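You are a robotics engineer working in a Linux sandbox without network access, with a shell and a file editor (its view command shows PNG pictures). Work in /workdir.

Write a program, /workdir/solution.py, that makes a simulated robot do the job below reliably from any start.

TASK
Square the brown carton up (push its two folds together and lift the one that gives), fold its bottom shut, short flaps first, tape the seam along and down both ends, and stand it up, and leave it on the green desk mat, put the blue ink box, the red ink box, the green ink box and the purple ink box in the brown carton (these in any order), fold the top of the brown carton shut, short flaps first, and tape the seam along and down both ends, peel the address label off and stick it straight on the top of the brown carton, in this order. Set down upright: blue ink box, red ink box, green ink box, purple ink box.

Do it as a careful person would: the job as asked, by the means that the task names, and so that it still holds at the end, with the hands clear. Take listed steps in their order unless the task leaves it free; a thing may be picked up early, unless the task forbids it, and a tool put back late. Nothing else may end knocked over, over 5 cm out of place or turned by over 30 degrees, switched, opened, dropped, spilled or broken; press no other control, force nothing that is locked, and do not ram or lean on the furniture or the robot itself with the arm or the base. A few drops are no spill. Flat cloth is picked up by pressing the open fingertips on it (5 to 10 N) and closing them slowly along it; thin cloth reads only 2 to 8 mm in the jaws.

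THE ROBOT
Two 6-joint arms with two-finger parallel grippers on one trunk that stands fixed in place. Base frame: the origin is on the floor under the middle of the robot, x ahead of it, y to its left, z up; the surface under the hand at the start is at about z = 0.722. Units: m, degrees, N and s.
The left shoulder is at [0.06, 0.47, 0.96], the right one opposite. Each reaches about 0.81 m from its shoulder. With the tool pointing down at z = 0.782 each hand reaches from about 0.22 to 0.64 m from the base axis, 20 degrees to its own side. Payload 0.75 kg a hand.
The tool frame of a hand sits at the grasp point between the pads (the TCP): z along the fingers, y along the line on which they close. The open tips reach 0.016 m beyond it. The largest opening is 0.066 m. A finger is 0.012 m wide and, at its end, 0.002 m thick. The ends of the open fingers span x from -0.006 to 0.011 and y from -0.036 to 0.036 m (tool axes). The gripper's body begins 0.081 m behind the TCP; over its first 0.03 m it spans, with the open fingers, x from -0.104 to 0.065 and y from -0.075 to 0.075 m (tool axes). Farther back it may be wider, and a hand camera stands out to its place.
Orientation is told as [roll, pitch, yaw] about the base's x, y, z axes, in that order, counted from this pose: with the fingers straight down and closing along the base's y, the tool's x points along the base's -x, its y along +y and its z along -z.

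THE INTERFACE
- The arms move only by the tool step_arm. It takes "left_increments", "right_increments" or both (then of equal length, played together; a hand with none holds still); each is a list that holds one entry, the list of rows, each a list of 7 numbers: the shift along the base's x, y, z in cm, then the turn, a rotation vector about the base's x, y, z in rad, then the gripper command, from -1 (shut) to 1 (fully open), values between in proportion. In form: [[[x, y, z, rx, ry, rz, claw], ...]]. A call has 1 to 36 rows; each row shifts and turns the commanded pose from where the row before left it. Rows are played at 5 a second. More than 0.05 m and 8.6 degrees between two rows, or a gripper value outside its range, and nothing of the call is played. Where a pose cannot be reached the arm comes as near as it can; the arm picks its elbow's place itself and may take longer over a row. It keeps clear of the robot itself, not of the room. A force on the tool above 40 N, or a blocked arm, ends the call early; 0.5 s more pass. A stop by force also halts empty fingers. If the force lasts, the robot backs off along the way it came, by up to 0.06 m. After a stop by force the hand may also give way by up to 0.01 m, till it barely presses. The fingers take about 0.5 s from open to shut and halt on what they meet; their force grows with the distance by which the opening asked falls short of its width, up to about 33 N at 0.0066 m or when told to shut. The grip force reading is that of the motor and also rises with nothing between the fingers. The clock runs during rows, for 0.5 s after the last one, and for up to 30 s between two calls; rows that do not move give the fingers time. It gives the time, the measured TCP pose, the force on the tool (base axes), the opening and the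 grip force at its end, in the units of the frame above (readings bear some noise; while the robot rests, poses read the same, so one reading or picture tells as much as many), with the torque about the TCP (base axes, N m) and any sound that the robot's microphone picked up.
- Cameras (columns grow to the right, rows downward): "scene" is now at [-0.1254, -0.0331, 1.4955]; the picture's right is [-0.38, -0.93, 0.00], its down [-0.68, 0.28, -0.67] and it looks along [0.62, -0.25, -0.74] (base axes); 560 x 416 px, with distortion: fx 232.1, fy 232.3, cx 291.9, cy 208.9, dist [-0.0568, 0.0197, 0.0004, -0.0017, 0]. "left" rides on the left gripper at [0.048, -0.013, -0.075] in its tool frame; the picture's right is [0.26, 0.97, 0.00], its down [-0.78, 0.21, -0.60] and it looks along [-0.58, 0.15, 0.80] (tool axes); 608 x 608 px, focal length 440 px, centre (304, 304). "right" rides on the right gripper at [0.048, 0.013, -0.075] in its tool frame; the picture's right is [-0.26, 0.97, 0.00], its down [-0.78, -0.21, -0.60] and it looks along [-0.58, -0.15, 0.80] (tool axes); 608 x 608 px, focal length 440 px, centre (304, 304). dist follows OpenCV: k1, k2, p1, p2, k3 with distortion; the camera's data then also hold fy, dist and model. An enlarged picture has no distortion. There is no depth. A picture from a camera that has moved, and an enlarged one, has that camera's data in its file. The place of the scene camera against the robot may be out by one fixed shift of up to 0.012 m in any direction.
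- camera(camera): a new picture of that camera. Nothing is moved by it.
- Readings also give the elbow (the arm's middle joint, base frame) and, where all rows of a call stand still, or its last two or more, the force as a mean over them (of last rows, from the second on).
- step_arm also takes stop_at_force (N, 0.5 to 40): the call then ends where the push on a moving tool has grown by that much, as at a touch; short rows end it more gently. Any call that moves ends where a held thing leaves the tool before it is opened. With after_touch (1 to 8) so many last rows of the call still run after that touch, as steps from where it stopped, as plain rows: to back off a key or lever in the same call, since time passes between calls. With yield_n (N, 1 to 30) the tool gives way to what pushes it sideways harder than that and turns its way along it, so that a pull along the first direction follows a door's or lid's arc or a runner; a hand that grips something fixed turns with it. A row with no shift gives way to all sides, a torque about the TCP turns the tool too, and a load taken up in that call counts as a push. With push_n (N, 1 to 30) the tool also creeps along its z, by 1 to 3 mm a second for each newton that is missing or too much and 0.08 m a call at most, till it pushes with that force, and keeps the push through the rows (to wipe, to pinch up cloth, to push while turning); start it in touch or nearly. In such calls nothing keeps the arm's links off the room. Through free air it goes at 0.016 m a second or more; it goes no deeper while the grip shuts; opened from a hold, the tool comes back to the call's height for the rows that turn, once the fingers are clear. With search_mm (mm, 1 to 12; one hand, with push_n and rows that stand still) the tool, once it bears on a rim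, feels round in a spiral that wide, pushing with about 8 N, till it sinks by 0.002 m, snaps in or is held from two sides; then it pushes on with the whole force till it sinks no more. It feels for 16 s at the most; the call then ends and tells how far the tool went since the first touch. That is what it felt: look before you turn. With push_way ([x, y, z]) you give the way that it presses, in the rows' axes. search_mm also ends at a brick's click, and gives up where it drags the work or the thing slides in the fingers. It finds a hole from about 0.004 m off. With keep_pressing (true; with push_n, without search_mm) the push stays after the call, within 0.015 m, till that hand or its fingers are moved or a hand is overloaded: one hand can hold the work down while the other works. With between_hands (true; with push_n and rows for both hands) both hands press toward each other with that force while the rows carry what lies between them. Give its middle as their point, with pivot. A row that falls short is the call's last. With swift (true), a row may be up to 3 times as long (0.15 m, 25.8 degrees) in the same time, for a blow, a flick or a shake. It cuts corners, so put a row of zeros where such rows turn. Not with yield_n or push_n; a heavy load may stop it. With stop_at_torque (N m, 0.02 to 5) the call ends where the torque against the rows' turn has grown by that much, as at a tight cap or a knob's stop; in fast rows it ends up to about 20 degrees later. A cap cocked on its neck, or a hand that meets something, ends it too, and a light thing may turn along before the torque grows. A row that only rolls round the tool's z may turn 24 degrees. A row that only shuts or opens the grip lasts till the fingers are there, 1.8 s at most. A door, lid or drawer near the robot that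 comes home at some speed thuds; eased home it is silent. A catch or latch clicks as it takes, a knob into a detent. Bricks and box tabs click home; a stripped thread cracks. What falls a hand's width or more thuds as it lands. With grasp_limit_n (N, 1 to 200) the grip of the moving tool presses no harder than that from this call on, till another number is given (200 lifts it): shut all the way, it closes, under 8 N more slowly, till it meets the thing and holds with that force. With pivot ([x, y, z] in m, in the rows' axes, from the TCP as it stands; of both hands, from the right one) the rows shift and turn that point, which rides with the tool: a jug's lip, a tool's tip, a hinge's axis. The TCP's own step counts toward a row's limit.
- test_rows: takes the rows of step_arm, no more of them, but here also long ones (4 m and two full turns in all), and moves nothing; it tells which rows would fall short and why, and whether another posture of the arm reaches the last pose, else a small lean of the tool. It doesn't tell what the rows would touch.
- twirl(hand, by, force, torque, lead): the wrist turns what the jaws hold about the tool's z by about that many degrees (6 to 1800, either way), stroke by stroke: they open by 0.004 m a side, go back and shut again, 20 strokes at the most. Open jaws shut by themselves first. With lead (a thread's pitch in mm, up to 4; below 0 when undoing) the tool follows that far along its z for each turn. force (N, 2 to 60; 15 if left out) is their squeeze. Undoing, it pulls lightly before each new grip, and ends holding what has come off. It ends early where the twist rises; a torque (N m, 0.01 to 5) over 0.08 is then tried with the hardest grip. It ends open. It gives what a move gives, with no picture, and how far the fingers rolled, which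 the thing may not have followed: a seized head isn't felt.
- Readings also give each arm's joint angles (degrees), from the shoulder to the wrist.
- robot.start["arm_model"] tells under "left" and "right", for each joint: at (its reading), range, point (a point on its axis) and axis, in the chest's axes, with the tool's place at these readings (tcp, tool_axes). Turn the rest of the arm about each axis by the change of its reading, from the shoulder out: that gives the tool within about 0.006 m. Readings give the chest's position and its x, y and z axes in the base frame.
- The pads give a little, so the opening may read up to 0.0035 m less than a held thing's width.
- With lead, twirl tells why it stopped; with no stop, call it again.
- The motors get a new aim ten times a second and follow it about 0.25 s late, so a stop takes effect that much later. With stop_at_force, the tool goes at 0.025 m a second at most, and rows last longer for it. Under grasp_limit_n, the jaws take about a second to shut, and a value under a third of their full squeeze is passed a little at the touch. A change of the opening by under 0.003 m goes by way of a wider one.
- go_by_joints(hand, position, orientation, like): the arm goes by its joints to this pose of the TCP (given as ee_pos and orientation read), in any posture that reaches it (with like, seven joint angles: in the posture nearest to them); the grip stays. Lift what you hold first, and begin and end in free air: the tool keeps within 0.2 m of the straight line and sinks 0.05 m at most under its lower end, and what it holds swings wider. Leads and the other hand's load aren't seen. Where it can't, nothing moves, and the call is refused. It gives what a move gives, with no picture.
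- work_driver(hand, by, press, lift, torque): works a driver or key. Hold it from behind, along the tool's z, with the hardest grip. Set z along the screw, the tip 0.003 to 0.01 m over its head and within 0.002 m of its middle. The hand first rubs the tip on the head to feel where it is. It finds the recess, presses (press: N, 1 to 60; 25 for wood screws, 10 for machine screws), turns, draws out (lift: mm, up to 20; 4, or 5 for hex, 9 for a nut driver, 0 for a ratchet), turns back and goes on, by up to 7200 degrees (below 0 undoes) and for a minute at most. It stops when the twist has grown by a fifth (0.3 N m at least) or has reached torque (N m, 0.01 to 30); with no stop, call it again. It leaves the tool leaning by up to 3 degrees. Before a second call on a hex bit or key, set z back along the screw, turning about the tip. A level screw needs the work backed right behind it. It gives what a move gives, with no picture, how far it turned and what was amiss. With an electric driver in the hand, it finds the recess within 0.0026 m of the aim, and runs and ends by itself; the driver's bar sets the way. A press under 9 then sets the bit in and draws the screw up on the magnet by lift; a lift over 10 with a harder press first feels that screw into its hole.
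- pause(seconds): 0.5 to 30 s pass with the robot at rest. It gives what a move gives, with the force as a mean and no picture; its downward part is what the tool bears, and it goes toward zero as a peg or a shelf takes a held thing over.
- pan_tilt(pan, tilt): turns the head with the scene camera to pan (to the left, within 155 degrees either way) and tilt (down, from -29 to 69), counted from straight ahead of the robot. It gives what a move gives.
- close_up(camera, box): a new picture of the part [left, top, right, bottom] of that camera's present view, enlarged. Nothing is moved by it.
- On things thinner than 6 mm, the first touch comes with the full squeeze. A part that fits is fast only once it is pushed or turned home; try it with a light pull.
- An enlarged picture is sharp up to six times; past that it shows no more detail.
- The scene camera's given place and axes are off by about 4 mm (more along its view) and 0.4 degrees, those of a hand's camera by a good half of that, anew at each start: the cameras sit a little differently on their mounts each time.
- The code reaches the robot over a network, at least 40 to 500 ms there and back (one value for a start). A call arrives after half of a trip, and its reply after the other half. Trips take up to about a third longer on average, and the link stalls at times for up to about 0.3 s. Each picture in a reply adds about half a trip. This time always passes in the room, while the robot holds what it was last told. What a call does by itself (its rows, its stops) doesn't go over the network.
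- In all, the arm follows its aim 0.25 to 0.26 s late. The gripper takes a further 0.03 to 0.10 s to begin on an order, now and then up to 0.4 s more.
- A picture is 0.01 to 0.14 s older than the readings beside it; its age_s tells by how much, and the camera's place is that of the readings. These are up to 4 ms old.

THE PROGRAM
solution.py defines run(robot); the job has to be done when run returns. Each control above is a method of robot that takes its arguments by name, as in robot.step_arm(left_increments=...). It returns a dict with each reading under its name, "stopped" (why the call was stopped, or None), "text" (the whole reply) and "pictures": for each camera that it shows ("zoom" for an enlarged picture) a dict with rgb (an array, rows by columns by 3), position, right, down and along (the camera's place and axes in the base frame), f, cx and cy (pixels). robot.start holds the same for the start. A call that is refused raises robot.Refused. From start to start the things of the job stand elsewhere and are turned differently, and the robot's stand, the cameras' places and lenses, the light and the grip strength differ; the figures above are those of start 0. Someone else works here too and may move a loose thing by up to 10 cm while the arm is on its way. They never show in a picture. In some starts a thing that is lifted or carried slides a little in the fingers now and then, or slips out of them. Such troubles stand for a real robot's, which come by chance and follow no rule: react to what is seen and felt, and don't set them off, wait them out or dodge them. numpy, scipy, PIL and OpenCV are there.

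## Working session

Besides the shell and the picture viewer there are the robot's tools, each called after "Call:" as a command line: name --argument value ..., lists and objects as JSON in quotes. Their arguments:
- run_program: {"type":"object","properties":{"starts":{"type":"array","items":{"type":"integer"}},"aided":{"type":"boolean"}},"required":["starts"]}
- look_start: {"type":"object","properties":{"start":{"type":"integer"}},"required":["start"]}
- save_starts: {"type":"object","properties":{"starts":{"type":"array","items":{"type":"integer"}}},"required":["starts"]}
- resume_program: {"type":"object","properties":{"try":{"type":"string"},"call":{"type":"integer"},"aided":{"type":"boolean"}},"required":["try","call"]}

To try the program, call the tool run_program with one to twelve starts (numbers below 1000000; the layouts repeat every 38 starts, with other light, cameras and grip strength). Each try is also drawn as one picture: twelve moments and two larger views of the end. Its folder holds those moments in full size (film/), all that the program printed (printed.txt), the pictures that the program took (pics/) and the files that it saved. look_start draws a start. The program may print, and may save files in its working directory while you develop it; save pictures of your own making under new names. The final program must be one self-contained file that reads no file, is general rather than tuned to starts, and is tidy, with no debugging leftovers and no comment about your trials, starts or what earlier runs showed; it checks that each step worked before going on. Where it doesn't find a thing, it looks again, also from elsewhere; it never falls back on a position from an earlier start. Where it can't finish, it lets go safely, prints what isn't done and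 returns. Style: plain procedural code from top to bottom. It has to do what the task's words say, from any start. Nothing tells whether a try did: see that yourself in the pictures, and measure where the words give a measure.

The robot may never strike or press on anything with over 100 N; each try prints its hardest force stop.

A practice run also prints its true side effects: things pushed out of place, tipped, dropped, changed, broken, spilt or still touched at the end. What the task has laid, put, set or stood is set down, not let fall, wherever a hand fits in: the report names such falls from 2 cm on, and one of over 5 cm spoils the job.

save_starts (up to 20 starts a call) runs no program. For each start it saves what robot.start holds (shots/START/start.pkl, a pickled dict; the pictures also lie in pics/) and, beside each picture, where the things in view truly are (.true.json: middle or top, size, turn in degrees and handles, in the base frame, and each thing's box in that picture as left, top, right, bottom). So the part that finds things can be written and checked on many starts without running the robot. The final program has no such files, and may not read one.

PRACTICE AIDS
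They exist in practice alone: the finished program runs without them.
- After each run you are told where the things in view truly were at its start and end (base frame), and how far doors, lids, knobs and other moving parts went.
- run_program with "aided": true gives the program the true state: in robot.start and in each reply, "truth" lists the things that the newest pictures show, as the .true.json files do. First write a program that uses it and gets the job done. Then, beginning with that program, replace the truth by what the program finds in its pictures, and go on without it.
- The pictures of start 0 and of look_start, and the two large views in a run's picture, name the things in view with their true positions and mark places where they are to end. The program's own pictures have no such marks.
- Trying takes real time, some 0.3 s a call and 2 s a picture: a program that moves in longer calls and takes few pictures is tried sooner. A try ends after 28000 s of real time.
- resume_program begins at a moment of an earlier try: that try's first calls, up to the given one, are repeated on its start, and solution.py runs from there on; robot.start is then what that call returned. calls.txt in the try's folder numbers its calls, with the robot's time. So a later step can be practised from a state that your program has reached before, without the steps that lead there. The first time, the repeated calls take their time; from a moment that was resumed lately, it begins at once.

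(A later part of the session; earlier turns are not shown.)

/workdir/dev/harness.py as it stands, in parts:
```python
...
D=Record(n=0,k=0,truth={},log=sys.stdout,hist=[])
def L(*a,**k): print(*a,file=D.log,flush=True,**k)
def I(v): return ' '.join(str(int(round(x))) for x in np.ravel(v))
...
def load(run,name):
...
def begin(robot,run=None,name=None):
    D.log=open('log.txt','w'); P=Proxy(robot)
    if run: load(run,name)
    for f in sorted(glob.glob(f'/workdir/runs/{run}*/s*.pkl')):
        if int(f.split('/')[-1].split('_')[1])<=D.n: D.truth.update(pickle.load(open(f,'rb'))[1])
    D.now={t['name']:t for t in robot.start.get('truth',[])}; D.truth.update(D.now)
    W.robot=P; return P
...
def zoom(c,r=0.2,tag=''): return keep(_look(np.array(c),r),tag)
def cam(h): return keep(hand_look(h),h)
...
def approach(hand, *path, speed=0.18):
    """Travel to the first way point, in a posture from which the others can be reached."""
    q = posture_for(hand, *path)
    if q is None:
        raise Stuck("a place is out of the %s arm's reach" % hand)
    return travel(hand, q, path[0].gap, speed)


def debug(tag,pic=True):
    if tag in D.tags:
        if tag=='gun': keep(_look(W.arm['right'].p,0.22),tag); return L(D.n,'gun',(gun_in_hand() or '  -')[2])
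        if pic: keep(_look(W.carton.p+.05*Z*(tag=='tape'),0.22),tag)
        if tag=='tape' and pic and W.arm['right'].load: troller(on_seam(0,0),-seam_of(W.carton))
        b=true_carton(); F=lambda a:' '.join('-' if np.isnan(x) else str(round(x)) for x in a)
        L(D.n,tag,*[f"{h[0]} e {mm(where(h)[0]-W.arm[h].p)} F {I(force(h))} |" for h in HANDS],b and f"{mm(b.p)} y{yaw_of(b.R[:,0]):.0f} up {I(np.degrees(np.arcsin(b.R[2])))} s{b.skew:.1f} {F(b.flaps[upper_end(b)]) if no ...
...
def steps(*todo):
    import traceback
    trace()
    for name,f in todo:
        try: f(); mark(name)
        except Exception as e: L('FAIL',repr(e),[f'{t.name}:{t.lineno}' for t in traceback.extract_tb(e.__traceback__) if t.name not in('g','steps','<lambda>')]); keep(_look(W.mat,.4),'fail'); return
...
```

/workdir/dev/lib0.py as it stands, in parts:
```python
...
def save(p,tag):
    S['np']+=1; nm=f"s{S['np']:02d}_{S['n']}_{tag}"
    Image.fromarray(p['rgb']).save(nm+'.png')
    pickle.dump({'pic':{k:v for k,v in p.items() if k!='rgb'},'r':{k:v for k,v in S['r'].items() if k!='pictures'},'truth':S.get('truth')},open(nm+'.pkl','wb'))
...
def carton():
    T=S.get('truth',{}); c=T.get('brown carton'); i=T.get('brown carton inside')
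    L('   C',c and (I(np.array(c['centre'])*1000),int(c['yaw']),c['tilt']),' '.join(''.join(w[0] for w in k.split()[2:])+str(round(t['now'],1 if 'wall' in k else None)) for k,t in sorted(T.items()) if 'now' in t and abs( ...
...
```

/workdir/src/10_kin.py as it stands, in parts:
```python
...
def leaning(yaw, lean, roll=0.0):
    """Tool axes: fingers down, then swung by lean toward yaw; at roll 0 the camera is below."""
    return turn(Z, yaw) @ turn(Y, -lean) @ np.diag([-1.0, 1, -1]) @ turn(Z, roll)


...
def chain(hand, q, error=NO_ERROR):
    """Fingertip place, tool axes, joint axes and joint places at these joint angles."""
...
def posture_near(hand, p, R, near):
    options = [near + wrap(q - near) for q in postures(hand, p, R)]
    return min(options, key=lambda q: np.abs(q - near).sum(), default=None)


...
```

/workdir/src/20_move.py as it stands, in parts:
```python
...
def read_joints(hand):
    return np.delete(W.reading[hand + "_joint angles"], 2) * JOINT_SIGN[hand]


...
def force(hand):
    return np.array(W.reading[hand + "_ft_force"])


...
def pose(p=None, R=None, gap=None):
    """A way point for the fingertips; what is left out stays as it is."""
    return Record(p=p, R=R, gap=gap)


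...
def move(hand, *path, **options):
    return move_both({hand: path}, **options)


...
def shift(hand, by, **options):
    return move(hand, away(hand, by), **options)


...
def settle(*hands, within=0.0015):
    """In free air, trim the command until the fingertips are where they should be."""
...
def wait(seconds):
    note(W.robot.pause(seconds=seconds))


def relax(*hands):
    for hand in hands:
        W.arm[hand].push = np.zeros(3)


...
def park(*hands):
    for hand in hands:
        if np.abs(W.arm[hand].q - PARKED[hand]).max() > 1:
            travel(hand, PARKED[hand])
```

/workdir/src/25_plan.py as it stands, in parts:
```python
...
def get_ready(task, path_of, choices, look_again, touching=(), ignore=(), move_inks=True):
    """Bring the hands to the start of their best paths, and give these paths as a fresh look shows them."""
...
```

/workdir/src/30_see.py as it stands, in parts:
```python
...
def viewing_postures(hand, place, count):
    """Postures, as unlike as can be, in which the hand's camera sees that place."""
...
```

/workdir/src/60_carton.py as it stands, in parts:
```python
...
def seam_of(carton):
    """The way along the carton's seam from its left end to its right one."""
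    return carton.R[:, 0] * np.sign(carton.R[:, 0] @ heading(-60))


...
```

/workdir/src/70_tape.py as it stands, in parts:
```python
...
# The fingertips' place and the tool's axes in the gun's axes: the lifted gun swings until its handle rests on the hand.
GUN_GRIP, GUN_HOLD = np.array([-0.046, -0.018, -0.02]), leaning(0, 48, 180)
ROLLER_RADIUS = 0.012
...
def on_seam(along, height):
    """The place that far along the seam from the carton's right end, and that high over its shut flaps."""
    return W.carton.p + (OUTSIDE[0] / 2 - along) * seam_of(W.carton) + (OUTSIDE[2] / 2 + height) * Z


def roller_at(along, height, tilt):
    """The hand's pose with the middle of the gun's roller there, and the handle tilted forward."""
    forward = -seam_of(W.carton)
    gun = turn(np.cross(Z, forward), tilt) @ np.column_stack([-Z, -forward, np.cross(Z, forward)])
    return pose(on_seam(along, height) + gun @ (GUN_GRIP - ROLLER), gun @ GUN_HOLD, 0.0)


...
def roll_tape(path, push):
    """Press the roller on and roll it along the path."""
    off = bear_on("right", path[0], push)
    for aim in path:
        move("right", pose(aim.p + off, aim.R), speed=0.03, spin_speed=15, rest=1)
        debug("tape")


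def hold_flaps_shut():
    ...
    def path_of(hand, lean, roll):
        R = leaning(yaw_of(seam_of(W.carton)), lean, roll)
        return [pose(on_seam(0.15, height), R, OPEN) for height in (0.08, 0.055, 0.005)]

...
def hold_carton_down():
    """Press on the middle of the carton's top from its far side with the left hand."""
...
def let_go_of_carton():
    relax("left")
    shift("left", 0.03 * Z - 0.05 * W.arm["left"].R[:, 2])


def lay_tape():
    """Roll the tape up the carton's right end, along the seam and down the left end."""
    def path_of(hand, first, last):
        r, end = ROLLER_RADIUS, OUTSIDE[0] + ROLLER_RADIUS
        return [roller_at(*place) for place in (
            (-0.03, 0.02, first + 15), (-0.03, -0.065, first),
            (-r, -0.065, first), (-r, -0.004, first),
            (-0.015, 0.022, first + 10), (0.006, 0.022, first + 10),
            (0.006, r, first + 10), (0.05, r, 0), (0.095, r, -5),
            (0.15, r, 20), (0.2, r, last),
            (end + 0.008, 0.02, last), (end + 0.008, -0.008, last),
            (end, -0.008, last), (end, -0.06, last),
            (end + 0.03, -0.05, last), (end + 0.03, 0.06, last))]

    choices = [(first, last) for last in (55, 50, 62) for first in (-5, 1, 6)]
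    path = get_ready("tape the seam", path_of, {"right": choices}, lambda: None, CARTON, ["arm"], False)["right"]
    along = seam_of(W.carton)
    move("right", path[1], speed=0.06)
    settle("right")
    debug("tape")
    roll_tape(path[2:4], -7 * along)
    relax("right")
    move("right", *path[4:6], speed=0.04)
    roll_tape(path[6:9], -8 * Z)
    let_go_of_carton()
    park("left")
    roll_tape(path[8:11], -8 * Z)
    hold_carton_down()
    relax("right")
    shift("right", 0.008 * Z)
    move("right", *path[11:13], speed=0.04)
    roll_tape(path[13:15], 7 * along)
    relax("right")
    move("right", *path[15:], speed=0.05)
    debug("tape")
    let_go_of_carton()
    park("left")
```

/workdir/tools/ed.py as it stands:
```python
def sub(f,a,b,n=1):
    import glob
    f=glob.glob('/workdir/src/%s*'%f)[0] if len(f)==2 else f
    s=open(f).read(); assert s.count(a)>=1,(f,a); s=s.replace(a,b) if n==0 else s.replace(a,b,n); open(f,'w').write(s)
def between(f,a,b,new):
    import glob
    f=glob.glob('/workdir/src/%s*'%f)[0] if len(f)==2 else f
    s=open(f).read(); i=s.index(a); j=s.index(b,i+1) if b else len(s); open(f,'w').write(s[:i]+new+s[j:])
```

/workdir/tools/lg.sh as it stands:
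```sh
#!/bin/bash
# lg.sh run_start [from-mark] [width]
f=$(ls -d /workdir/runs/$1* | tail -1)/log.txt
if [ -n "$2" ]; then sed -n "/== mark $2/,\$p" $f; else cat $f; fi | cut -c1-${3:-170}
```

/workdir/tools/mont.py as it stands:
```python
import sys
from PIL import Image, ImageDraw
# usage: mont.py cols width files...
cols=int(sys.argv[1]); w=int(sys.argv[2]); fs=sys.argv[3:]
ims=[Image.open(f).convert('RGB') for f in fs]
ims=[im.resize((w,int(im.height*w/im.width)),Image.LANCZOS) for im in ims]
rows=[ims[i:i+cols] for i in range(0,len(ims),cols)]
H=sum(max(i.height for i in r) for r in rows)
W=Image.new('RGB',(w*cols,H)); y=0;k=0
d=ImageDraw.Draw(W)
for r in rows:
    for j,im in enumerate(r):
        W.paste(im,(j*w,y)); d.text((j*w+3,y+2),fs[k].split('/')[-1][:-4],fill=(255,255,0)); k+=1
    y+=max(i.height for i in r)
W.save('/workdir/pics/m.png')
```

View /workdir/pics/m.png

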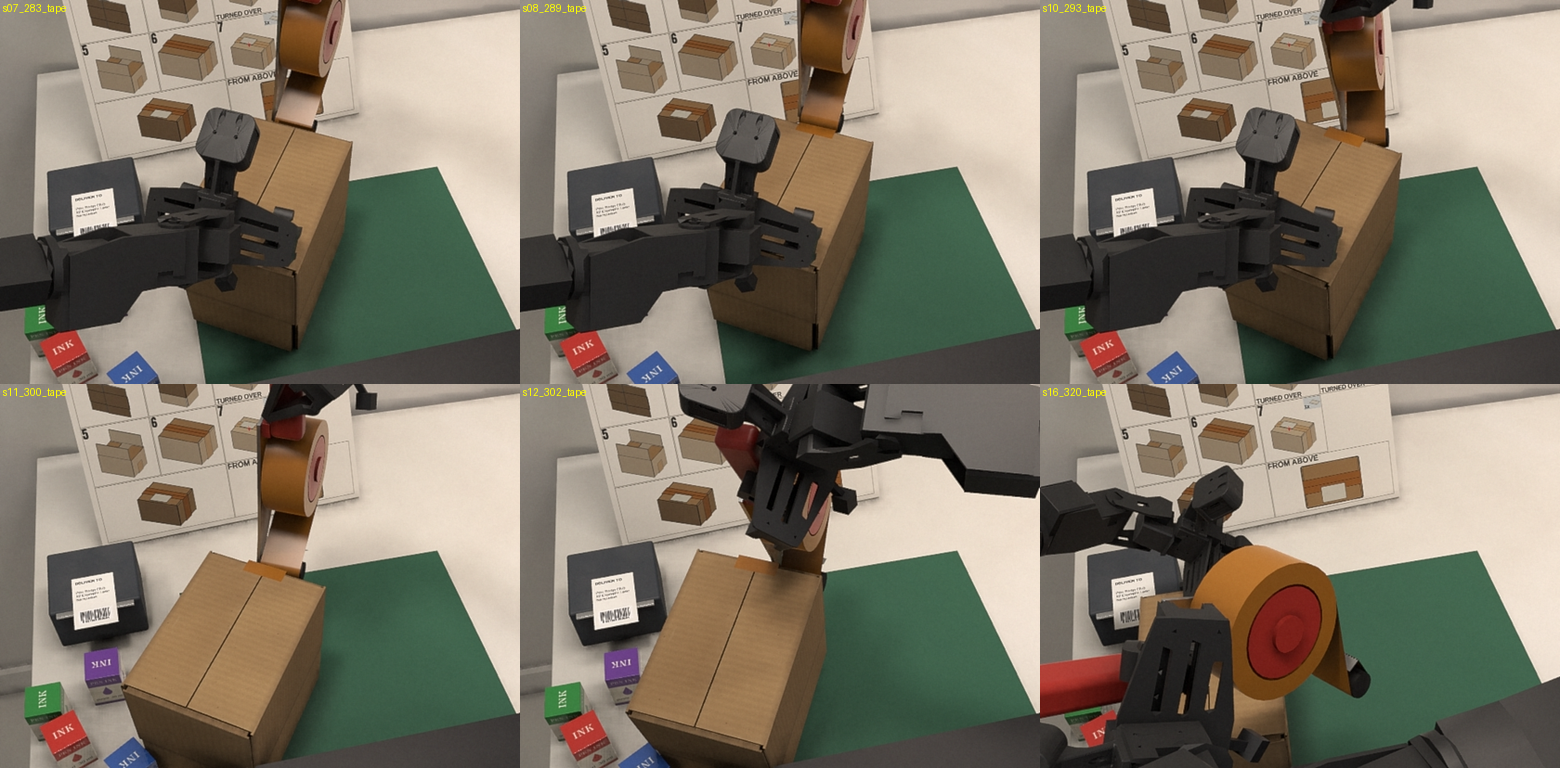

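```bash
cd /workdir && PYTHONPATH=tools python3 - <<'E'
from ed import *
sub('70','np.array([-0.046, -0.018, -0.02]), leaning(0, 48, 180)','np.array([-0.046, -0.018, -0.02]), leaning(0, 48.5, 180)')
between('70','def lay_tape','','''def lay_tape():
    """Roll the tape up the carton's right end, along the seam and down the left end."""
    def path_of(hand, first, last):
        r, end = ROLLER_RADIUS, OUTSIDE[0] + ROLLER_RADIUS
        return [roller_at(*place) for place in (
            (-0.03, 0.02, first + 15), (-0.03, -0.065, first),
            (0.017 - r, -0.065, first), (0.017 - r, -0.008, first),
            (-0.018, -0.004, first), (-0.015, 0.022, first + 5), (0.014, 0.022, first + 5), (0.014, r, first + 5),
            (0.01, 0.024, first + 5), (0.034, 0.024, 0),
            (0.034, r, 0), (0.06, r, 0), (0.095, r, -5),
            (0.15, r, 20), (0.2, r, last),
            (end + 0.008, 0.02, last), (end + 0.008, -0.002, last),
            (end, -0.002, last), (end, -0.05, last),
            (end + 0.03, -0.05, last), (end + 0.03, 0.06, last))]

    choices = [(first, last) for last in (55, 50, 62) for first in (-5, 1, 6)]
    path = get_ready("tape the seam", path_of, {"right": choices}, lambda: None, CARTON, ["arm"], False)["right"]
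    along = seam_of(W.carton)
    move("right", path[1], speed=0.06)
    settle("right")
    debug("tape")
    roll_tape(path[2:4], -7 * along)
    relax("right")
    move("right", *path[4:7], speed=0.04)
    debug("tape")
    roll_tape(path[7:8], -8 * Z)
    relax("right")
    move("right", *path[8:10], speed=0.04)
    roll_tape(path[10:13], -8 * Z)
    let_go_of_carton()
    park("left")
    roll_tape(path[12:15], -8 * Z)
    hold_carton_down()
    relax("right")
    shift("right", 0.008 * Z)
    move("right", *path[15:17], speed=0.04)
    debug("tape")
    roll_tape(path[17:19], 7 * along)
    relax("right")
    move("right", *path[19:], speed=0.05)
    debug("tape")
    let_go_of_carton()
    park("left")
''')
E
cat > solution.py <<'E'
import sys; sys.path.insert(0,'/workdir/dev')
from harness import *
def run(robot):
    P=begin(robot,'057_start8','long'); D.tags={'tape'}
    steps(('hold',hold_flaps_shut),('gun',take_gun),('strip',lay_tape),('back',put_gun_back),('see',lambda:zoom(W.carton.p,.16)))
E
```

```text
(no output)
```

Call:
resume_program --try "057_start8" --call 252 --aided true

```text
start 8: the program ran to its end; ended at 773 s after 84 calls; force stops 0; side effects: none; picture: runs/062_start8/film.png
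truly, at the start (base frame, m): brown carton middle [0.39, -0.207, 0.724], turned -110.0 degrees; green desk mat top [0.37, -0.19, 0.722], turned -90.0 degrees; blue ink box middle [0.241, 0.088, 0.751], turned 121.0 degrees; brown carton inside top [0.343, -0.19, 0.795], turned -110.0 degrees; red ink box middle [0.291, 0.164, 0.751], turned -69.0 degrees; green ink box middle [0.399, 0.042, 0.751], turned -159.0 degrees; purple ink box middle [0.377, 0.117, 0.751], turned 90.0 degrees; address label middle [0.47, 0.119, 0.795], turned -88.0 degrees; brown carton left wall middle [0.4, -0.178, 0.73], turned to 2.0 degrees (shut 90.0, open 0.0); brown carton left bottom flap middle [0.318, -0.148, 0.73], turned to 0.0 degrees (shut 90.0, open 0.0); brown carton front bottom flap middle [0.304, -0.175, 0.724], turned to 0.0 degrees (shut 90.0, open 0.0); brown carton back wall middle [0.342, -0.338, 0.733], turned to 178.0 degrees (shut 90.0, open 0.0); brown carton back bottom flap middle [0.256, -0.307, 0.733], turned to 0.0 degrees (shut 90.0, open 0.0); brown carton left top flap middle [0.482, -0.208, 0.73], turned to 0.0 degrees (shut 90.0, open 0.0); brown carton front top flap middle [0.476, -0.238, 0.724], turned to 0.0 degrees (shut 90.0, open 0.0); brown carton back top flap middle [0.427, -0.369, 0.733], turned to 0.0 degrees (shut 90.0, open 0.0)
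truly, at the end (base frame, m): brown carton middle [0.343, -0.161, 0.848], turned -32.0 degrees; green desk mat top [0.37, -0.19, 0.722], turned -90.0 degrees; blue ink box middle [0.241, 0.088, 0.751], turned 121.0 degrees; brown carton inside top [0.381, -0.1, 0.898], turned -32.0 degrees; red ink box middle [0.291, 0.164, 0.751], turned -69.0 degrees; green ink box middle [0.34, 0.188, 0.751], turned 0.0 degrees; purple ink box middle [0.377, 0.117, 0.751], turned 90.0 degrees; address label middle [0.47, 0.119, 0.795], turned -88.0 degrees; red tape gun middle [0.44, -0.514, 0.749], turned 8.0 degrees; brown carton front top flap middle [0.344, -0.16, 0.757], turned to 0.6 degrees (shut 90.0, open 0.0); brown carton right wall middle [0.468, -0.153, 0.848], turned to 90.1 degrees (shut 90.0, open 0.0); brown carton right bottom flap middle [0.437, -0.135, 0.9], turned to 90.2 degrees (shut 90.0, open 0.0); brown carton front bottom flap middle [0.362, -0.13, 0.904], turned to 90.1 degrees (shut 90.0, open 0.0)
truly, parts that move: brown carton left wall turns from 90 (shut) to 0 (open) degrees: 2 at the start, 2 to 90.2 on the way, 90.1 at the end; brown carton left bottom flap turns from 90 (shut) to 0 (open) degrees: 0 at the start, 0 to 90.2 on the way, 90.1 at the end; brown carton front bottom flap turns from 90 (shut) to 0 (open) degrees: 0 at the start, 0 to 90.3 on the way, 90.1 at the end; brown carton back wall turns from 90 (shut) to 0 (open) degrees: 178 at the start, 89.8 to 178 on the way, 89.9 at the end; brown carton back bottom flap turns from 90 (shut) to 0 (open) degrees: 0 at the start, 0 to 90.4 on the way, 90.4 at the end; brown carton left top flap turns from 90 (shut) to 0 (open) degrees: 0 at the start, 0 to 0 on the way, 0 at the end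; brown carton front top flap turns from 90 (shut) to 0 (open) degrees: 0 at the start, 0 to 0.6 on the way, 0.6 at the end; brown carton back top flap turns from 90 (shut) to 0 (open) degrees: 0 at the start, 0 to 2.1 on the way, 2.1 at the end
```

```bash
cd /workdir && bash tools/lg.sh 062 gun
```

```text
== mark gun call 274 t 623.2
274 choose lay_tape r(-5,55) r1.00 0s
   roller -29 -13 -60 tilt -5 grip -42 -18 -16 b51 tw-0 gap 21.8/28N
279 tape l e -1 2 1 F 0 0 14 | r e 0 1 1 F -9 -4 -5 | 386 -99 848 y-32 up 0 0 -90 s90.1 90 90 90 90
282 bear -3 2 0
   roller -10 -12 -65 tilt 0 grip -43 -18 -17 b51 tw6 gap 23.1/28N
284 tape l e -1 2 1 F 0 0 14 | r e 1 -2 1 F 14 0 -4 | 384 -98 849 y-32 up 0 0 -90 s90.1 90 90 90 90
  !! 285 step_arm heard: rip
   roller -4 -12 -8 tilt 0 grip -43 -18 -16 b51 tw6 gap 23.1/28N
286 tape l e -2 2 3 F -2 1 15 | r e -2 2 1 F 7 -3 -9 | 380 -95 852 y-32 up 2 0 -88 s90.1 90 90 90 90
   roller 12 -11 23 tilt 1 grip -44 -18 -17 b50 tw1 gap 21.8/28N
288 tape l e -1 2 0 F 0 -1 14 | r e 0 0 0 F 12 6 0 | 384 -98 848 y-32 up 0 0 -90 s90.1 90 90 90 90
  !! 289 step_arm heard: snap, rip
289 bear 0 0 0
   roller 11 -6 13 tilt 1 grip -45 -18 -17 b50 tw0 gap 21.8/28N
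291 tape l e -1 2 0 F 0 0 13 | r e -1 -1 1 F 10 6 4 | 384 -98 848 y-32 up 0 0 -90 s90.1 90 90 90 90
  !! 293 step_arm heard: rip
293 bear 0 0 -1
   roller 30 -3 14 tilt 0 grip -45 -18 -17 b49 tw-1 gap 21.8/28N
295 tape l e -2 3 0 F 0 0 14 | r e 2 -1 2 F 8 5 2 | 384 -98 848 y-32 up 0 0 -90 s90.1 90 90 90 90
  !! 296 step_arm heard: rip
   roller 53 -5 14 tilt 1 grip -43 -18 -17 b50 tw-1 gap 21.8/27N
297 tape l e -2 3 0 F -2 0 13 | r e 4 -3 1 F 10 5 5 | 384 -98 848 y-32 up 0 0 -90 s90.1 90 90 90 90
  !! 298 step_arm heard: rip
   roller 90 -2 14 tilt -5 grip -44 -18 -17 b49 tw-0 gap 21.8/28N
299 tape l e -2 3 0 F 0 0 14 | r e 2 -3 1 F 7 5 3 | 384 -98 848 y-32 up 0 0 -90 s90.1 90 90 90 90
302 bear 0 0 0
   roller 95 -1 14 tilt -5 grip -45 -19 -17 b49 tw-1 gap 21.8/28N
304 tape l e -2 -1 -2 F 2 -1 0 | r e -1 -3 0 F 4 2 0 | 384 -98 848 y-32 up 0 0 -90 s90.1 90 90 90 90
  !! 305 step_arm heard: rip, rip, rip
   roller 150 -1 13 tilt 20 grip -43 -18 -17 b49 tw-1 gap 21.8/28N
306 tape l e -2 -1 -2 F 2 0 0 | r e 2 -3 -1 F -1 -5 3 | 384 -98 848 y-32 up 0 0 -90 s90.1 90 90 90 90
  !! 307 step_arm heard: rip, rip, rip
   roller 204 -2 11 tilt 55 grip -43 -17 -16 b48 tw2 gap 22.1/28N
308 tape l e -2 -1 -1 F 1 0 0 | r e 0 2 -2 F 2 -8 -2 | 384 -98 849 y-32 up 0 0 -90 s90.1 90 90 90 90
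308 choose hold_carton_down l(0.11,70,58) r1.00 0s
312 bear 0 0 4
   roller 235 -1 -5 tilt 53 grip -44 -18 -16 b47 tw-1 gap 21.8/28N
315 tape l e 2 -1 0 F 4 -4 14 | r e 0 1 1 F 0 0 -1 | 384 -98 848 y-32 up 0 0 -90 s90.1 90 90 90 90
318 bear 17 -10 0
   roller 175 -1 12 tilt 58 grip -44 -17 -16 b47 tw-1 gap 21.8/27N
320 tape l e 2 0 0 F 2 -2 14 | r e 21 -7 7 F -2 10 -4 | 385 -98 848 y-32 up 0 0 -90 s90.1 90 90 90 90
  !! 321 step_arm heard: rip
   roller 148 -3 11 tilt 71 grip -43 -18 -17 b46 tw7 gap 23.8/28N
322 tape l e 2 0 0 F 2 -2 13 | r e 24 -3 16 F 0 3 8 | 385 -98 848 y-32 up 0 0 -90 s90.1 90 90 90 90
  !! 323 step_arm heard: rip, snap
   roller 275 11 42 tilt 46 grip -47 -18 -20 b45 tw-7 gap 23.4/28N
324 tape l e 1 -1 1 F 1 -1 14 | r e -3 2 1 F 1 4 -8 | 385 -99 848 y-32 up 0 0 -90 s90.1 90 90 90 90
== mark strip call 327 t 742.0
327 choose put_gun_back r(0,0) r1.00 0s
333 red tape gun 443 -506 749 err 0 7 0 y-1 tilt0
== mark back call 334 t 770.2
== mark see call 336 t 772.6
```

```bash
cd /workdir && python3 tools/mont.py 3 520 runs/062_start8/s*_308_*.png runs/062_start8/s*_315_*.png runs/062_start8/s*_335_*.png
PYTHONPATH=tools python3 - <<'E'
from ed import *
sub('70','on_seam(0.15, height)','on_seam(0.1, height)')
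sub('70','(0.034, r, 0), (0.06, r, 0), (0.095, r, -5),','(0.034, r, 0), (0.055, r, 0), (0.1, r, 5),')
sub('70','roll_tape(path[10:13], -8 * Z)','roll_tape(path[10:12], -8 * Z)')
sub('70','roll_tape(path[12:15], -8 * Z)','roll_tape(path[11:15], -8 * Z)')
sub('70','(end + 0.008, -0.002, last)','(end + 0.008, -0.015, last)')
sub('70','(end, -0.002, last), (end, -0.05, last),','(end, -0.015, last), (end, -0.035, last), (end, -0.055, last),')
sub('70','path[17:19]','path[17:20]'); sub('70','*path[19:]','*path[20:]')
E
cat > solution.py <<'E'
import sys; sys.path.insert(0,'/workdir/dev')
from harness import *
def far():
    zoom(W.carton.p,.16)
    u=seam_of(W.carton)
    for q in viewing_postures('right',on_seam(0,-.03),6): L(I(q))
    for yaw,lean in ((140,40),(120,40),(100,45)):
        R=leaning(yaw,lean,180); p=on_seam(0,-.03)-.08*R[:,2]
        try: approach('right',pose(p,R,OPEN)); wait(.5); cam('right'); break
        except Stuck: L('no',yaw,lean)
def run(robot):
    P=begin(robot,'057_start8','long'); D.tags={'tape'}
    steps(('hold',hold_flaps_shut),('gun',take_gun),('strip',lay_tape),('back',put_gun_back),('see',far))
E
```

```text
(no output)
```

View /workdir/pics/m.png

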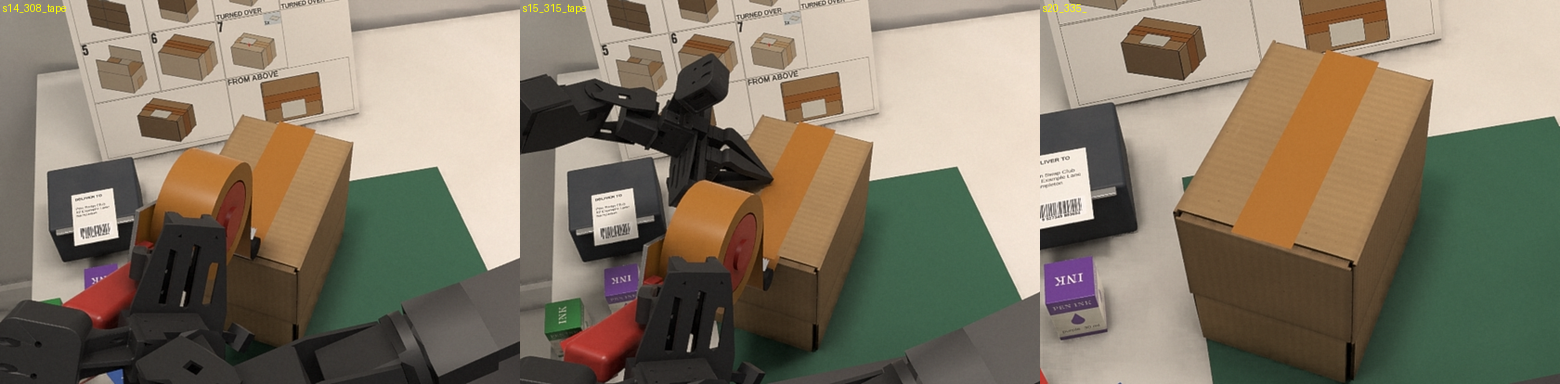

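Call:
resume_program --try "057_start8" --call 252 --aided true

```text
start 8: the program ran to its end; ended at 794 s after 93 calls; force stops 0; side effects: none; picture: runs/063_start8/film.png
truly, at the start (base frame, m): brown carton middle [0.39, -0.207, 0.724], turned -110.0 degrees; green desk mat top [0.37, -0.19, 0.722], turned -90.0 degrees; blue ink box middle [0.241, 0.088, 0.751], turned 121.0 degrees; brown carton inside top [0.343, -0.19, 0.795], turned -110.0 degrees; red ink box middle [0.291, 0.164, 0.751], turned -69.0 degrees; green ink box middle [0.399, 0.042, 0.751], turned -159.0 degrees; purple ink box middle [0.377, 0.117, 0.751], turned 90.0 degrees; address label middle [0.47, 0.119, 0.795], turned -88.0 degrees; brown carton left wall middle [0.4, -0.178, 0.73], turned to 2.0 degrees (shut 90.0, open 0.0); brown carton left bottom flap middle [0.318, -0.148, 0.73], turned to 0.0 degrees (shut 90.0, open 0.0); brown carton front bottom flap middle [0.304, -0.175, 0.724], turned to 0.0 degrees (shut 90.0, open 0.0); brown carton back wall middle [0.342, -0.338, 0.733], turned to 178.0 degrees (shut 90.0, open 0.0); brown carton back bottom flap middle [0.256, -0.307, 0.733], turned to 0.0 degrees (shut 90.0, open 0.0); brown carton left top flap middle [0.482, -0.208, 0.73], turned to 0.0 degrees (shut 90.0, open 0.0); brown carton front top flap middle [0.476, -0.238, 0.724], turned to 0.0 degrees (shut 90.0, open 0.0); brown carton back top flap middle [0.427, -0.369, 0.733], turned to 0.0 degrees (shut 90.0, open 0.0)
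truly, at the end (base frame, m): brown carton middle [0.338, -0.159, 0.848], turned -32.0 degrees; green desk mat top [0.37, -0.19, 0.722], turned -90.0 degrees; blue ink box middle [0.241, 0.088, 0.751], turned 121.0 degrees; brown carton inside top [0.377, -0.098, 0.898], turned -32.0 degrees; red ink box middle [0.291, 0.164, 0.751], turned -69.0 degrees; green ink box middle [0.34, 0.188, 0.751], turned 0.0 degrees; purple ink box middle [0.377, 0.117, 0.751], turned 90.0 degrees; address label middle [0.47, 0.119, 0.795], turned -88.0 degrees; brown carton right bottom flap middle [0.432, -0.133, 0.9], turned to 90.0 degrees (shut 90.0, open 0.0); brown carton right wall middle [0.463, -0.152, 0.848], turned to 90.1 degrees (shut 90.0, open 0.0); brown carton front bottom flap middle [0.357, -0.129, 0.904], turned to 90.1 degrees (shut 90.0, open 0.0); brown carton back bottom flap middle [0.396, -0.067, 0.904], turned to 90.3 degrees (shut 90.0, open 0.0); brown carton right top flap middle [0.463, -0.152, 0.761], turned to -0.0 degrees (shut 90.0, open 0.0); brown carton back wall middle [0.415, -0.037, 0.848], turned to 89.9 degrees (shut 90.0, open 0.0); brown carton left bottom flap middle [0.321, -0.062, 0.9], turned to 90.0 degrees (shut 90.0, open 0.0); brown carton front top flap middle [0.338, -0.159, 0.757], turned to 0.3 degrees (shut 90.0, open 0.0)
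truly, parts that move: brown carton left wall turns from 90 (shut) to 0 (open) degrees: 2 at the start, 2 to 90.2 on the way, 90.1 at the end; brown carton left bottom flap turns from 90 (shut) to 0 (open) degrees: 0 at the start, 0 to 90 on the way, 90 at the end; brown carton front bottom flap turns from 90 (shut) to 0 (open) degrees: 0 at the start, 0 to 90.3 on the way, 90.1 at the end; brown carton back wall turns from 90 (shut) to 0 (open) degrees: 178 at the start, 89.8 to 178 on the way, 89.9 at the end; brown carton back bottom flap turns from 90 (shut) to 0 (open) degrees: 0 at the start, 0 to 90.3 on the way, 90.3 at the end; brown carton left top flap turns from 90 (shut) to 0 (open) degrees: 0 at the start, 0 to 0 on the way, 0 at the end; brown carton front top flap turns from 90 (shut) to 0 (open) degrees: 0 at the start, -0.1 to 0.3 on the way, 0.3 at the end; brown carton back top flap turns from 90 (shut) to 0 (open) degrees: 0 at the start, 0 to 2.1 on the way, 2 at the end
```

```bash
cd /workdir && bash tools/lg.sh 063 gun | grep -v '^[0-9]* tape.*up 0 0 -90'
```

```text
== mark gun call 272 t 622.8
272 choose lay_tape r(-5,55) r1.00 0s
   roller -29 0 -64 tilt -5 grip -46 -18 -20 b49 tw-0 gap 21.8/28N
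280 bear -5 3 0
   roller -7 2 -71 tilt 0 grip -47 -18 -20 b48 tw6 gap 23.1/28N
  !! 283 step_arm heard: rip, rip
   roller -7 0 -12 tilt 0 grip -47 -19 -20 b49 tw6 gap 23.1/28N
   roller 14 1 19 tilt 0 grip -48 -18 -20 b48 tw0 gap 21.8/28N
  !! 287 step_arm heard: rip
289 bear 0 0 7
   roller 12 6 19 tilt 1 grip -49 -18 -20 b48 tw-0 gap 21.8/28N
  !! 293 step_arm heard: rip
295 bear 0 0 4
   roller 33 5 14 tilt 0 grip -49 -18 -20 b48 tw-1 gap 21.8/28N
  !! 298 step_arm heard: rip
   roller 49 3 13 tilt 1 grip -49 -18 -20 b48 tw-0 gap 21.8/27N
304 bear 0 0 8
   roller 51 8 21 tilt 1 grip -49 -18 -20 b48 tw-0 gap 21.8/28N
   roller 98 8 14 tilt 5 grip -48 -18 -20 b48 tw-0 gap 21.8/28N
  !! 309 step_arm heard: snap, rip, rip
   roller 150 7 13 tilt 19 grip -48 -18 -20 b48 tw-0 gap 21.8/28N
  !! 311 step_arm heard: rip, rip, rip
   roller 203 3 12 tilt 54 grip -47 -18 -19 b48 tw1 gap 21.8/28N
312 choose hold_carton_down l(0.11,70,58) r1.00 0s
316 bear 0 0 4
   roller 231 1 -20 tilt 54 grip -48 -17 -20 b48 tw-1 gap 21.8/28N
  !! 320 step_arm heard: rip
322 bear 12 -7 0
   roller 229 11 -34 tilt 46 grip -50 -16 -21 b45 tw-9 gap 23.8/28N
  !! 325 step_arm heard: rip
   roller 228 10 -55 tilt 46 grip -50 -15 -22 b45 tw-9 gap 24.1/28N
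   roller 228 11 -75 tilt 46 grip -50 -16 -22 b44 tw-9 gap 24.1/28N
  !! 329 step_arm heard: snap
   roller 272 12 39 tilt 46 grip -50 -16 -21 b45 tw-8 gap 23.8/28N
== mark strip call 333 t 754.6
333 choose put_gun_back r(0,0) r1.00 0s
339 red tape gun 448 -506 749 err 0 6 0 y-2 tilt0
== mark back call 340 t 782.6
8 -1 85 12 70 -141
9 37 24 9 114 -125
54 -41 135 -45 61 -50
40 7 63 -8 118 -31
13 -14 100 49 84 44
71 12 69 -19 77 125
no 140 40
== mark see call 345 t 794.1
```

```bash
cd /workdir && ls runs/063_start8/*.png | tail -3; python3 tools/mont.py 3 520 runs/063_start8/s*_326_*.png $(ls runs/063_start8/s*.png | tail -2); bash tools/lg.sh 063 gun | grep '^[0-9]* tape' | cut -c1-110
```

```text
runs/063_start8/s21_341_.png
runs/063_start8/s22_344_right.png
runs/063_start8/s23_344_right.png
277 tape l e 0 2 0 F -1 0 14 | r e 0 0 0 F -9 -4 -6 | 386 -99 848 y-32 up 0 0 -90 s90.1 90 90 90 90
282 tape l e 0 2 0 F -2 0 14 | r e 1 -3 -1 F 14 0 -5 | 380 -97 848 y-32 up 0 0 -90 s90.1 90 90 90 90
284 tape l e 0 2 0 F -1 0 13 | r e -1 0 1 F 8 -3 -10 | 380 -97 848 y-32 up 0 0 -90 s90.1 90 90 90 90
286 tape l e 0 2 0 F -1 -1 13 | r e 1 -1 -1 F 12 6 1 | 380 -97 848 y-32 up 0 0 -90 s90.1 90 90 90 90
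291 tape l e 0 2 0 F 0 -1 13 | r e -2 -3 2 F -7 -5 -9 | 380 -97 848 y-32 up 0 0 -90 s90.1 90 90 90 90
297 tape l e 0 2 0 F -1 0 13 | r e 0 -2 1 F -3 -2 -7 | 380 -97 848 y-32 up 0 0 -90 s90.1 90 90 90 90
299 tape l e 0 2 0 F -1 0 13 | r e 3 -4 0 F 9 5 4 | 380 -97 848 y-32 up 0 0 -90 s90.1 90 90 90 90
306 tape l e 0 2 -2 F 4 1 3 | r e -2 -4 3 F -8 -4 -9 | 380 -97 848 y-32 up 0 0 -90 s90.1 90 90 90 90
308 tape l e -1 2 -2 F 4 2 1 | r e 1 -4 -5 F 8 7 2 | 380 -97 848 y-32 up 0 0 -90 s90.1 90 90 90 90
310 tape l e -1 2 -2 F 3 0 2 | r e 0 -2 -5 F -3 -5 1 | 379 -97 848 y-32 up 0 0 -90 s90.1 90 90 90 90
312 tape l e -2 2 -2 F 2 2 2 | r e 0 -1 -4 F 2 -8 -2 | 379 -97 848 y-32 up 0 0 -90 s90.1 90 90 90 90
319 tape l e 0 2 1 F 2 -3 13 | r e -1 1 0 F 0 0 -1 | 380 -97 848 y-32 up 0 0 -90 s90.1 90 90 90 90
324 tape l e 0 2 1 F 2 -2 14 | r e -1 1 4 F -7 15 -5 | 380 -97 848 y-32 up 0 0 -90 s90.1 90 90 90 90
326 tape l e 0 2 1 F 2 -2 14 | r e 1 0 4 F -6 4 -1 | 380 -97 848 y-32 up 0 0 -90 s90.1 90 90 90 90
328 tape l e 0 2 1 F 2 -1 13 | r e 1 1 3 F -6 4 -1 | 380 -97 848 y-32 up 0 0 -90 s90.1 90 90 90 90
330 tape l e 0 2 0 F 1 -1 13 | r e -1 0 1 F 0 4 -8 | 380 -97 848 y-32 up 0 0 -90 s90.1 90 90 90 90
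```

View /workdir/pics/m.png

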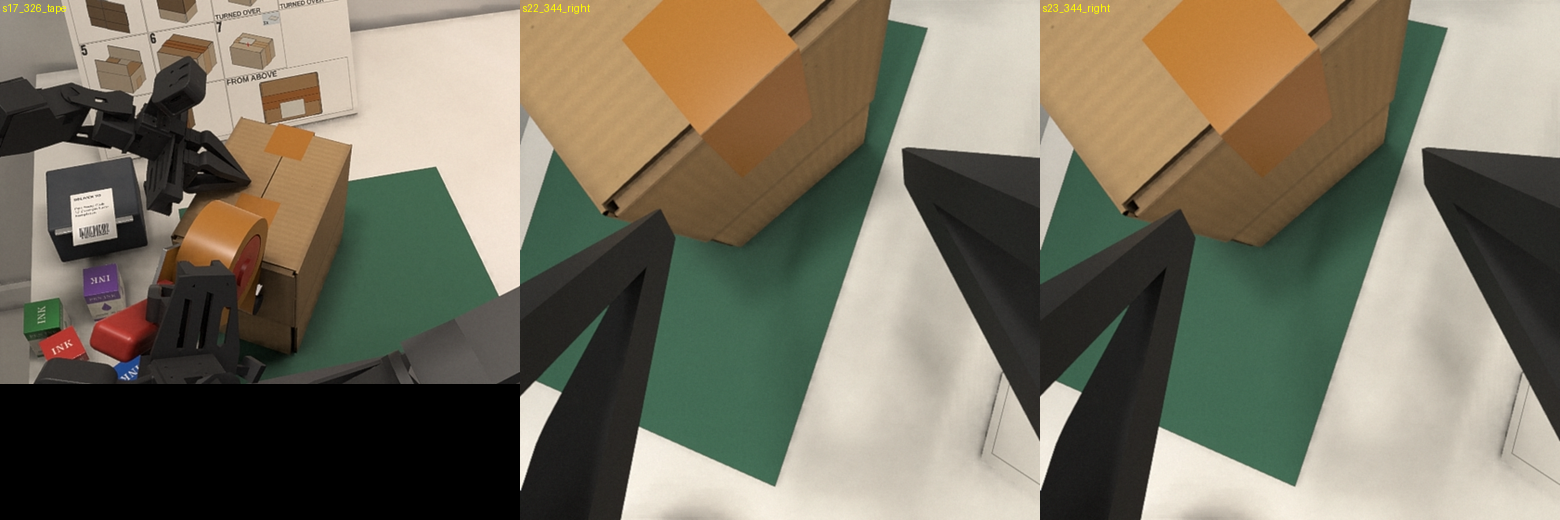

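```bash
cd /workdir && cat dev/off.py; cat > /tmp/g1.py <<'E'
import sys; sys.path.insert(0,'/workdir/dev')
from off import *
rows=[]
for f in glob.glob('/workdir/runs/0[56]*/s*.pkl'):
    try: st_=pickle.load(open(f,'rb'))[2]
    except Exception: continue
    vars(W).update(st_)
    for h in HANDS:
        a=W.arm[h]; q=read_joints(h); err=a.error; a.error=NO_ERROR
        qc=posture_near(h,a.command[0]+TIP*a.command[1][:,2],a.command[1],q); a.error=err
        if qc is None or abs(q[4])<15: continue
        p,R,axes,places=chain(h,q); p0=p-TIP*R[:,2]
        F=force(h); M=np.array(W.reading[h+'_torque'])
        te=(np.cross(p0-places,F)*axes).sum(1)+axes@M
        tg=np.zeros(6)
        for m,c,j in [(0.8,p-0.126*R[:,2]-0.01*R[:,0],6),(0.85,0.35*places[2]+0.65*places[3],3),(0.8,0.3*places[1]+0.7*places[2],2)]:
            l=c-places[:j]; tg[:j]+=9.8*m*(l[:,0]*axes[:j,1]-l[:,1]*axes[:j,0])
        rows.append((q-qc,te,tg,a.way,np.full(6,np.linalg.norm(getattr(a,'push',0)))))
A=np.unique(np.array(rows).round(4),axis=0); np.save('/tmp/A.npy',A); print(A.shape)
for j in range(6):
    e,te,tg,way,pu=A[:,:,j].T
    for nm,k in (('all',abs(e)<99),('push',pu>3)):
        M=np.c_[te,tg,way,np.ones(len(e))][k]
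        r=least_squares(lambda x:M@x-e[k],np.zeros(4),loss='soft_l1',f_scale=.05)
        print(j+1,nm,k.sum(),r.x,'res',np.median(abs(r.fun)).round(3),'sd e',e[k].std().round(2),'sd te',te[k].std().round(2))
E
python3 /tmp/g1.py
```

```text
"offline helpers: load a kept picture with its state"
import sys; sys.path.insert(0,'/workdir/dev')
from harness import *
def shot(pattern):
    f=sorted(glob.glob('/workdir/runs/'+pattern+'*.pkl'))[0]; v,T,s,*n=pickle.load(open(f,'rb')); vars(W).update(s); D.truth=T; D.now=n[0] if n else T
    cam='left' if f.endswith('_left.pkl') and v.rgb.shape[0]==608 else 'right' if v.rgb.shape[0]==608 else 'scene'
    return add_colours(v,W.white.get(cam))
def sheet(ims,cols,width=None,name='/workdir/pics/m.png'):
    if width: ims=[cv2.resize(i,(width,i.shape[0]*width//i.shape[1]),interpolation=cv2.INTER_AREA) for i in ims]
    h=max(i.shape[0] for i in ims); w=max(i.shape[1] for i in ims); out=np.zeros((h*-(-len(ims)//cols),w*cols,3),np.uint8)
    for k,i in enumerate(ims): out[k//cols*h:k//cols*h+i.shape[0],k%cols*w:k%cols*w+i.shape[1]]=i
    Image.fromarray(out).save(name)
PAL=np.uint8([(255,255,255),(40,110,90),(200,160,110),(255,140,0),(255,0,0),(0,80,255),(0,220,0),(160,0,220),(0,0,0)])
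def overlay(v,faces,k=4,pad=12,kinds=False,size=None):
    px=np.vstack([project(v,f) for f in faces]); l,t=np.maximum(px.min(0)-pad,0).astype(int); r,b=(px.max(0)+pad).astype(int)
    im=(PAL[v.kind] if kinds else v.rgb)[t:b,l:r]
    if size: k=size/max(im.shape[:2])
    im=cv2.resize(im,None,fx=k,fy=k,interpolation=cv2.INTER_CUBIC if not kinds else cv2.INTER_NEAREST)
    for f in faces: cv2.polylines(im,[cv2.convexHull(np.int32(16*((project(v,f)-(l,t))*k-.5)))],True,(0,255,255),1,cv2.LINE_AA,4)
    return im
(777, 5, 6)
1 all 777 [ 0.628 -0.53  -0.094 -0.028] res 0.258 sd e 1.01 sd te 1.3
1 push 256 [0.733 1.498 0.005 0.036] res 0.299 sd e 1.67 sd te 2.11
2 all 777 [ 0.203  0.129 -0.448 -0.211] res 0.248 sd e 0.84 sd te 2.9
2 push 256 [ 0.22   0.124 -0.414 -0.032] res 0.205 sd e 1.0 sd te 4.1
3 all 777 [ 0.192  0.131 -0.071  0.003] res 0.26 sd e 0.69 sd te 2.25
3 push 256 [ 0.194  0.175 -0.058 -0.162] res 0.246 sd e 0.72 sd te 3.05
4 all 777 [ 0.711  0.401 -0.078  0.03 ] res 0.194 sd e 0.68 sd te 0.68
4 push 256 [ 0.743  0.436 -0.139  0.085] res 0.259 sd e 1.04 sd te 1.14
5 all 777 [ 0.052  0.496 -0.102  0.   ] res 0.207 sd e 0.39 sd te 1.19
5 push 256 [ 0.171  0.674 -0.214 -0.003] res 0.226 sd e 0.47 sd te 1.32
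6 all 777 [ 5.118  2.486 -0.1   -0.072] res 0.276 sd e 1.08 sd te 0.16
6 push 256 [ 5.604  2.214 -0.204 -0.157] res 0.257 sd e 1.67 sd te 0.27
```

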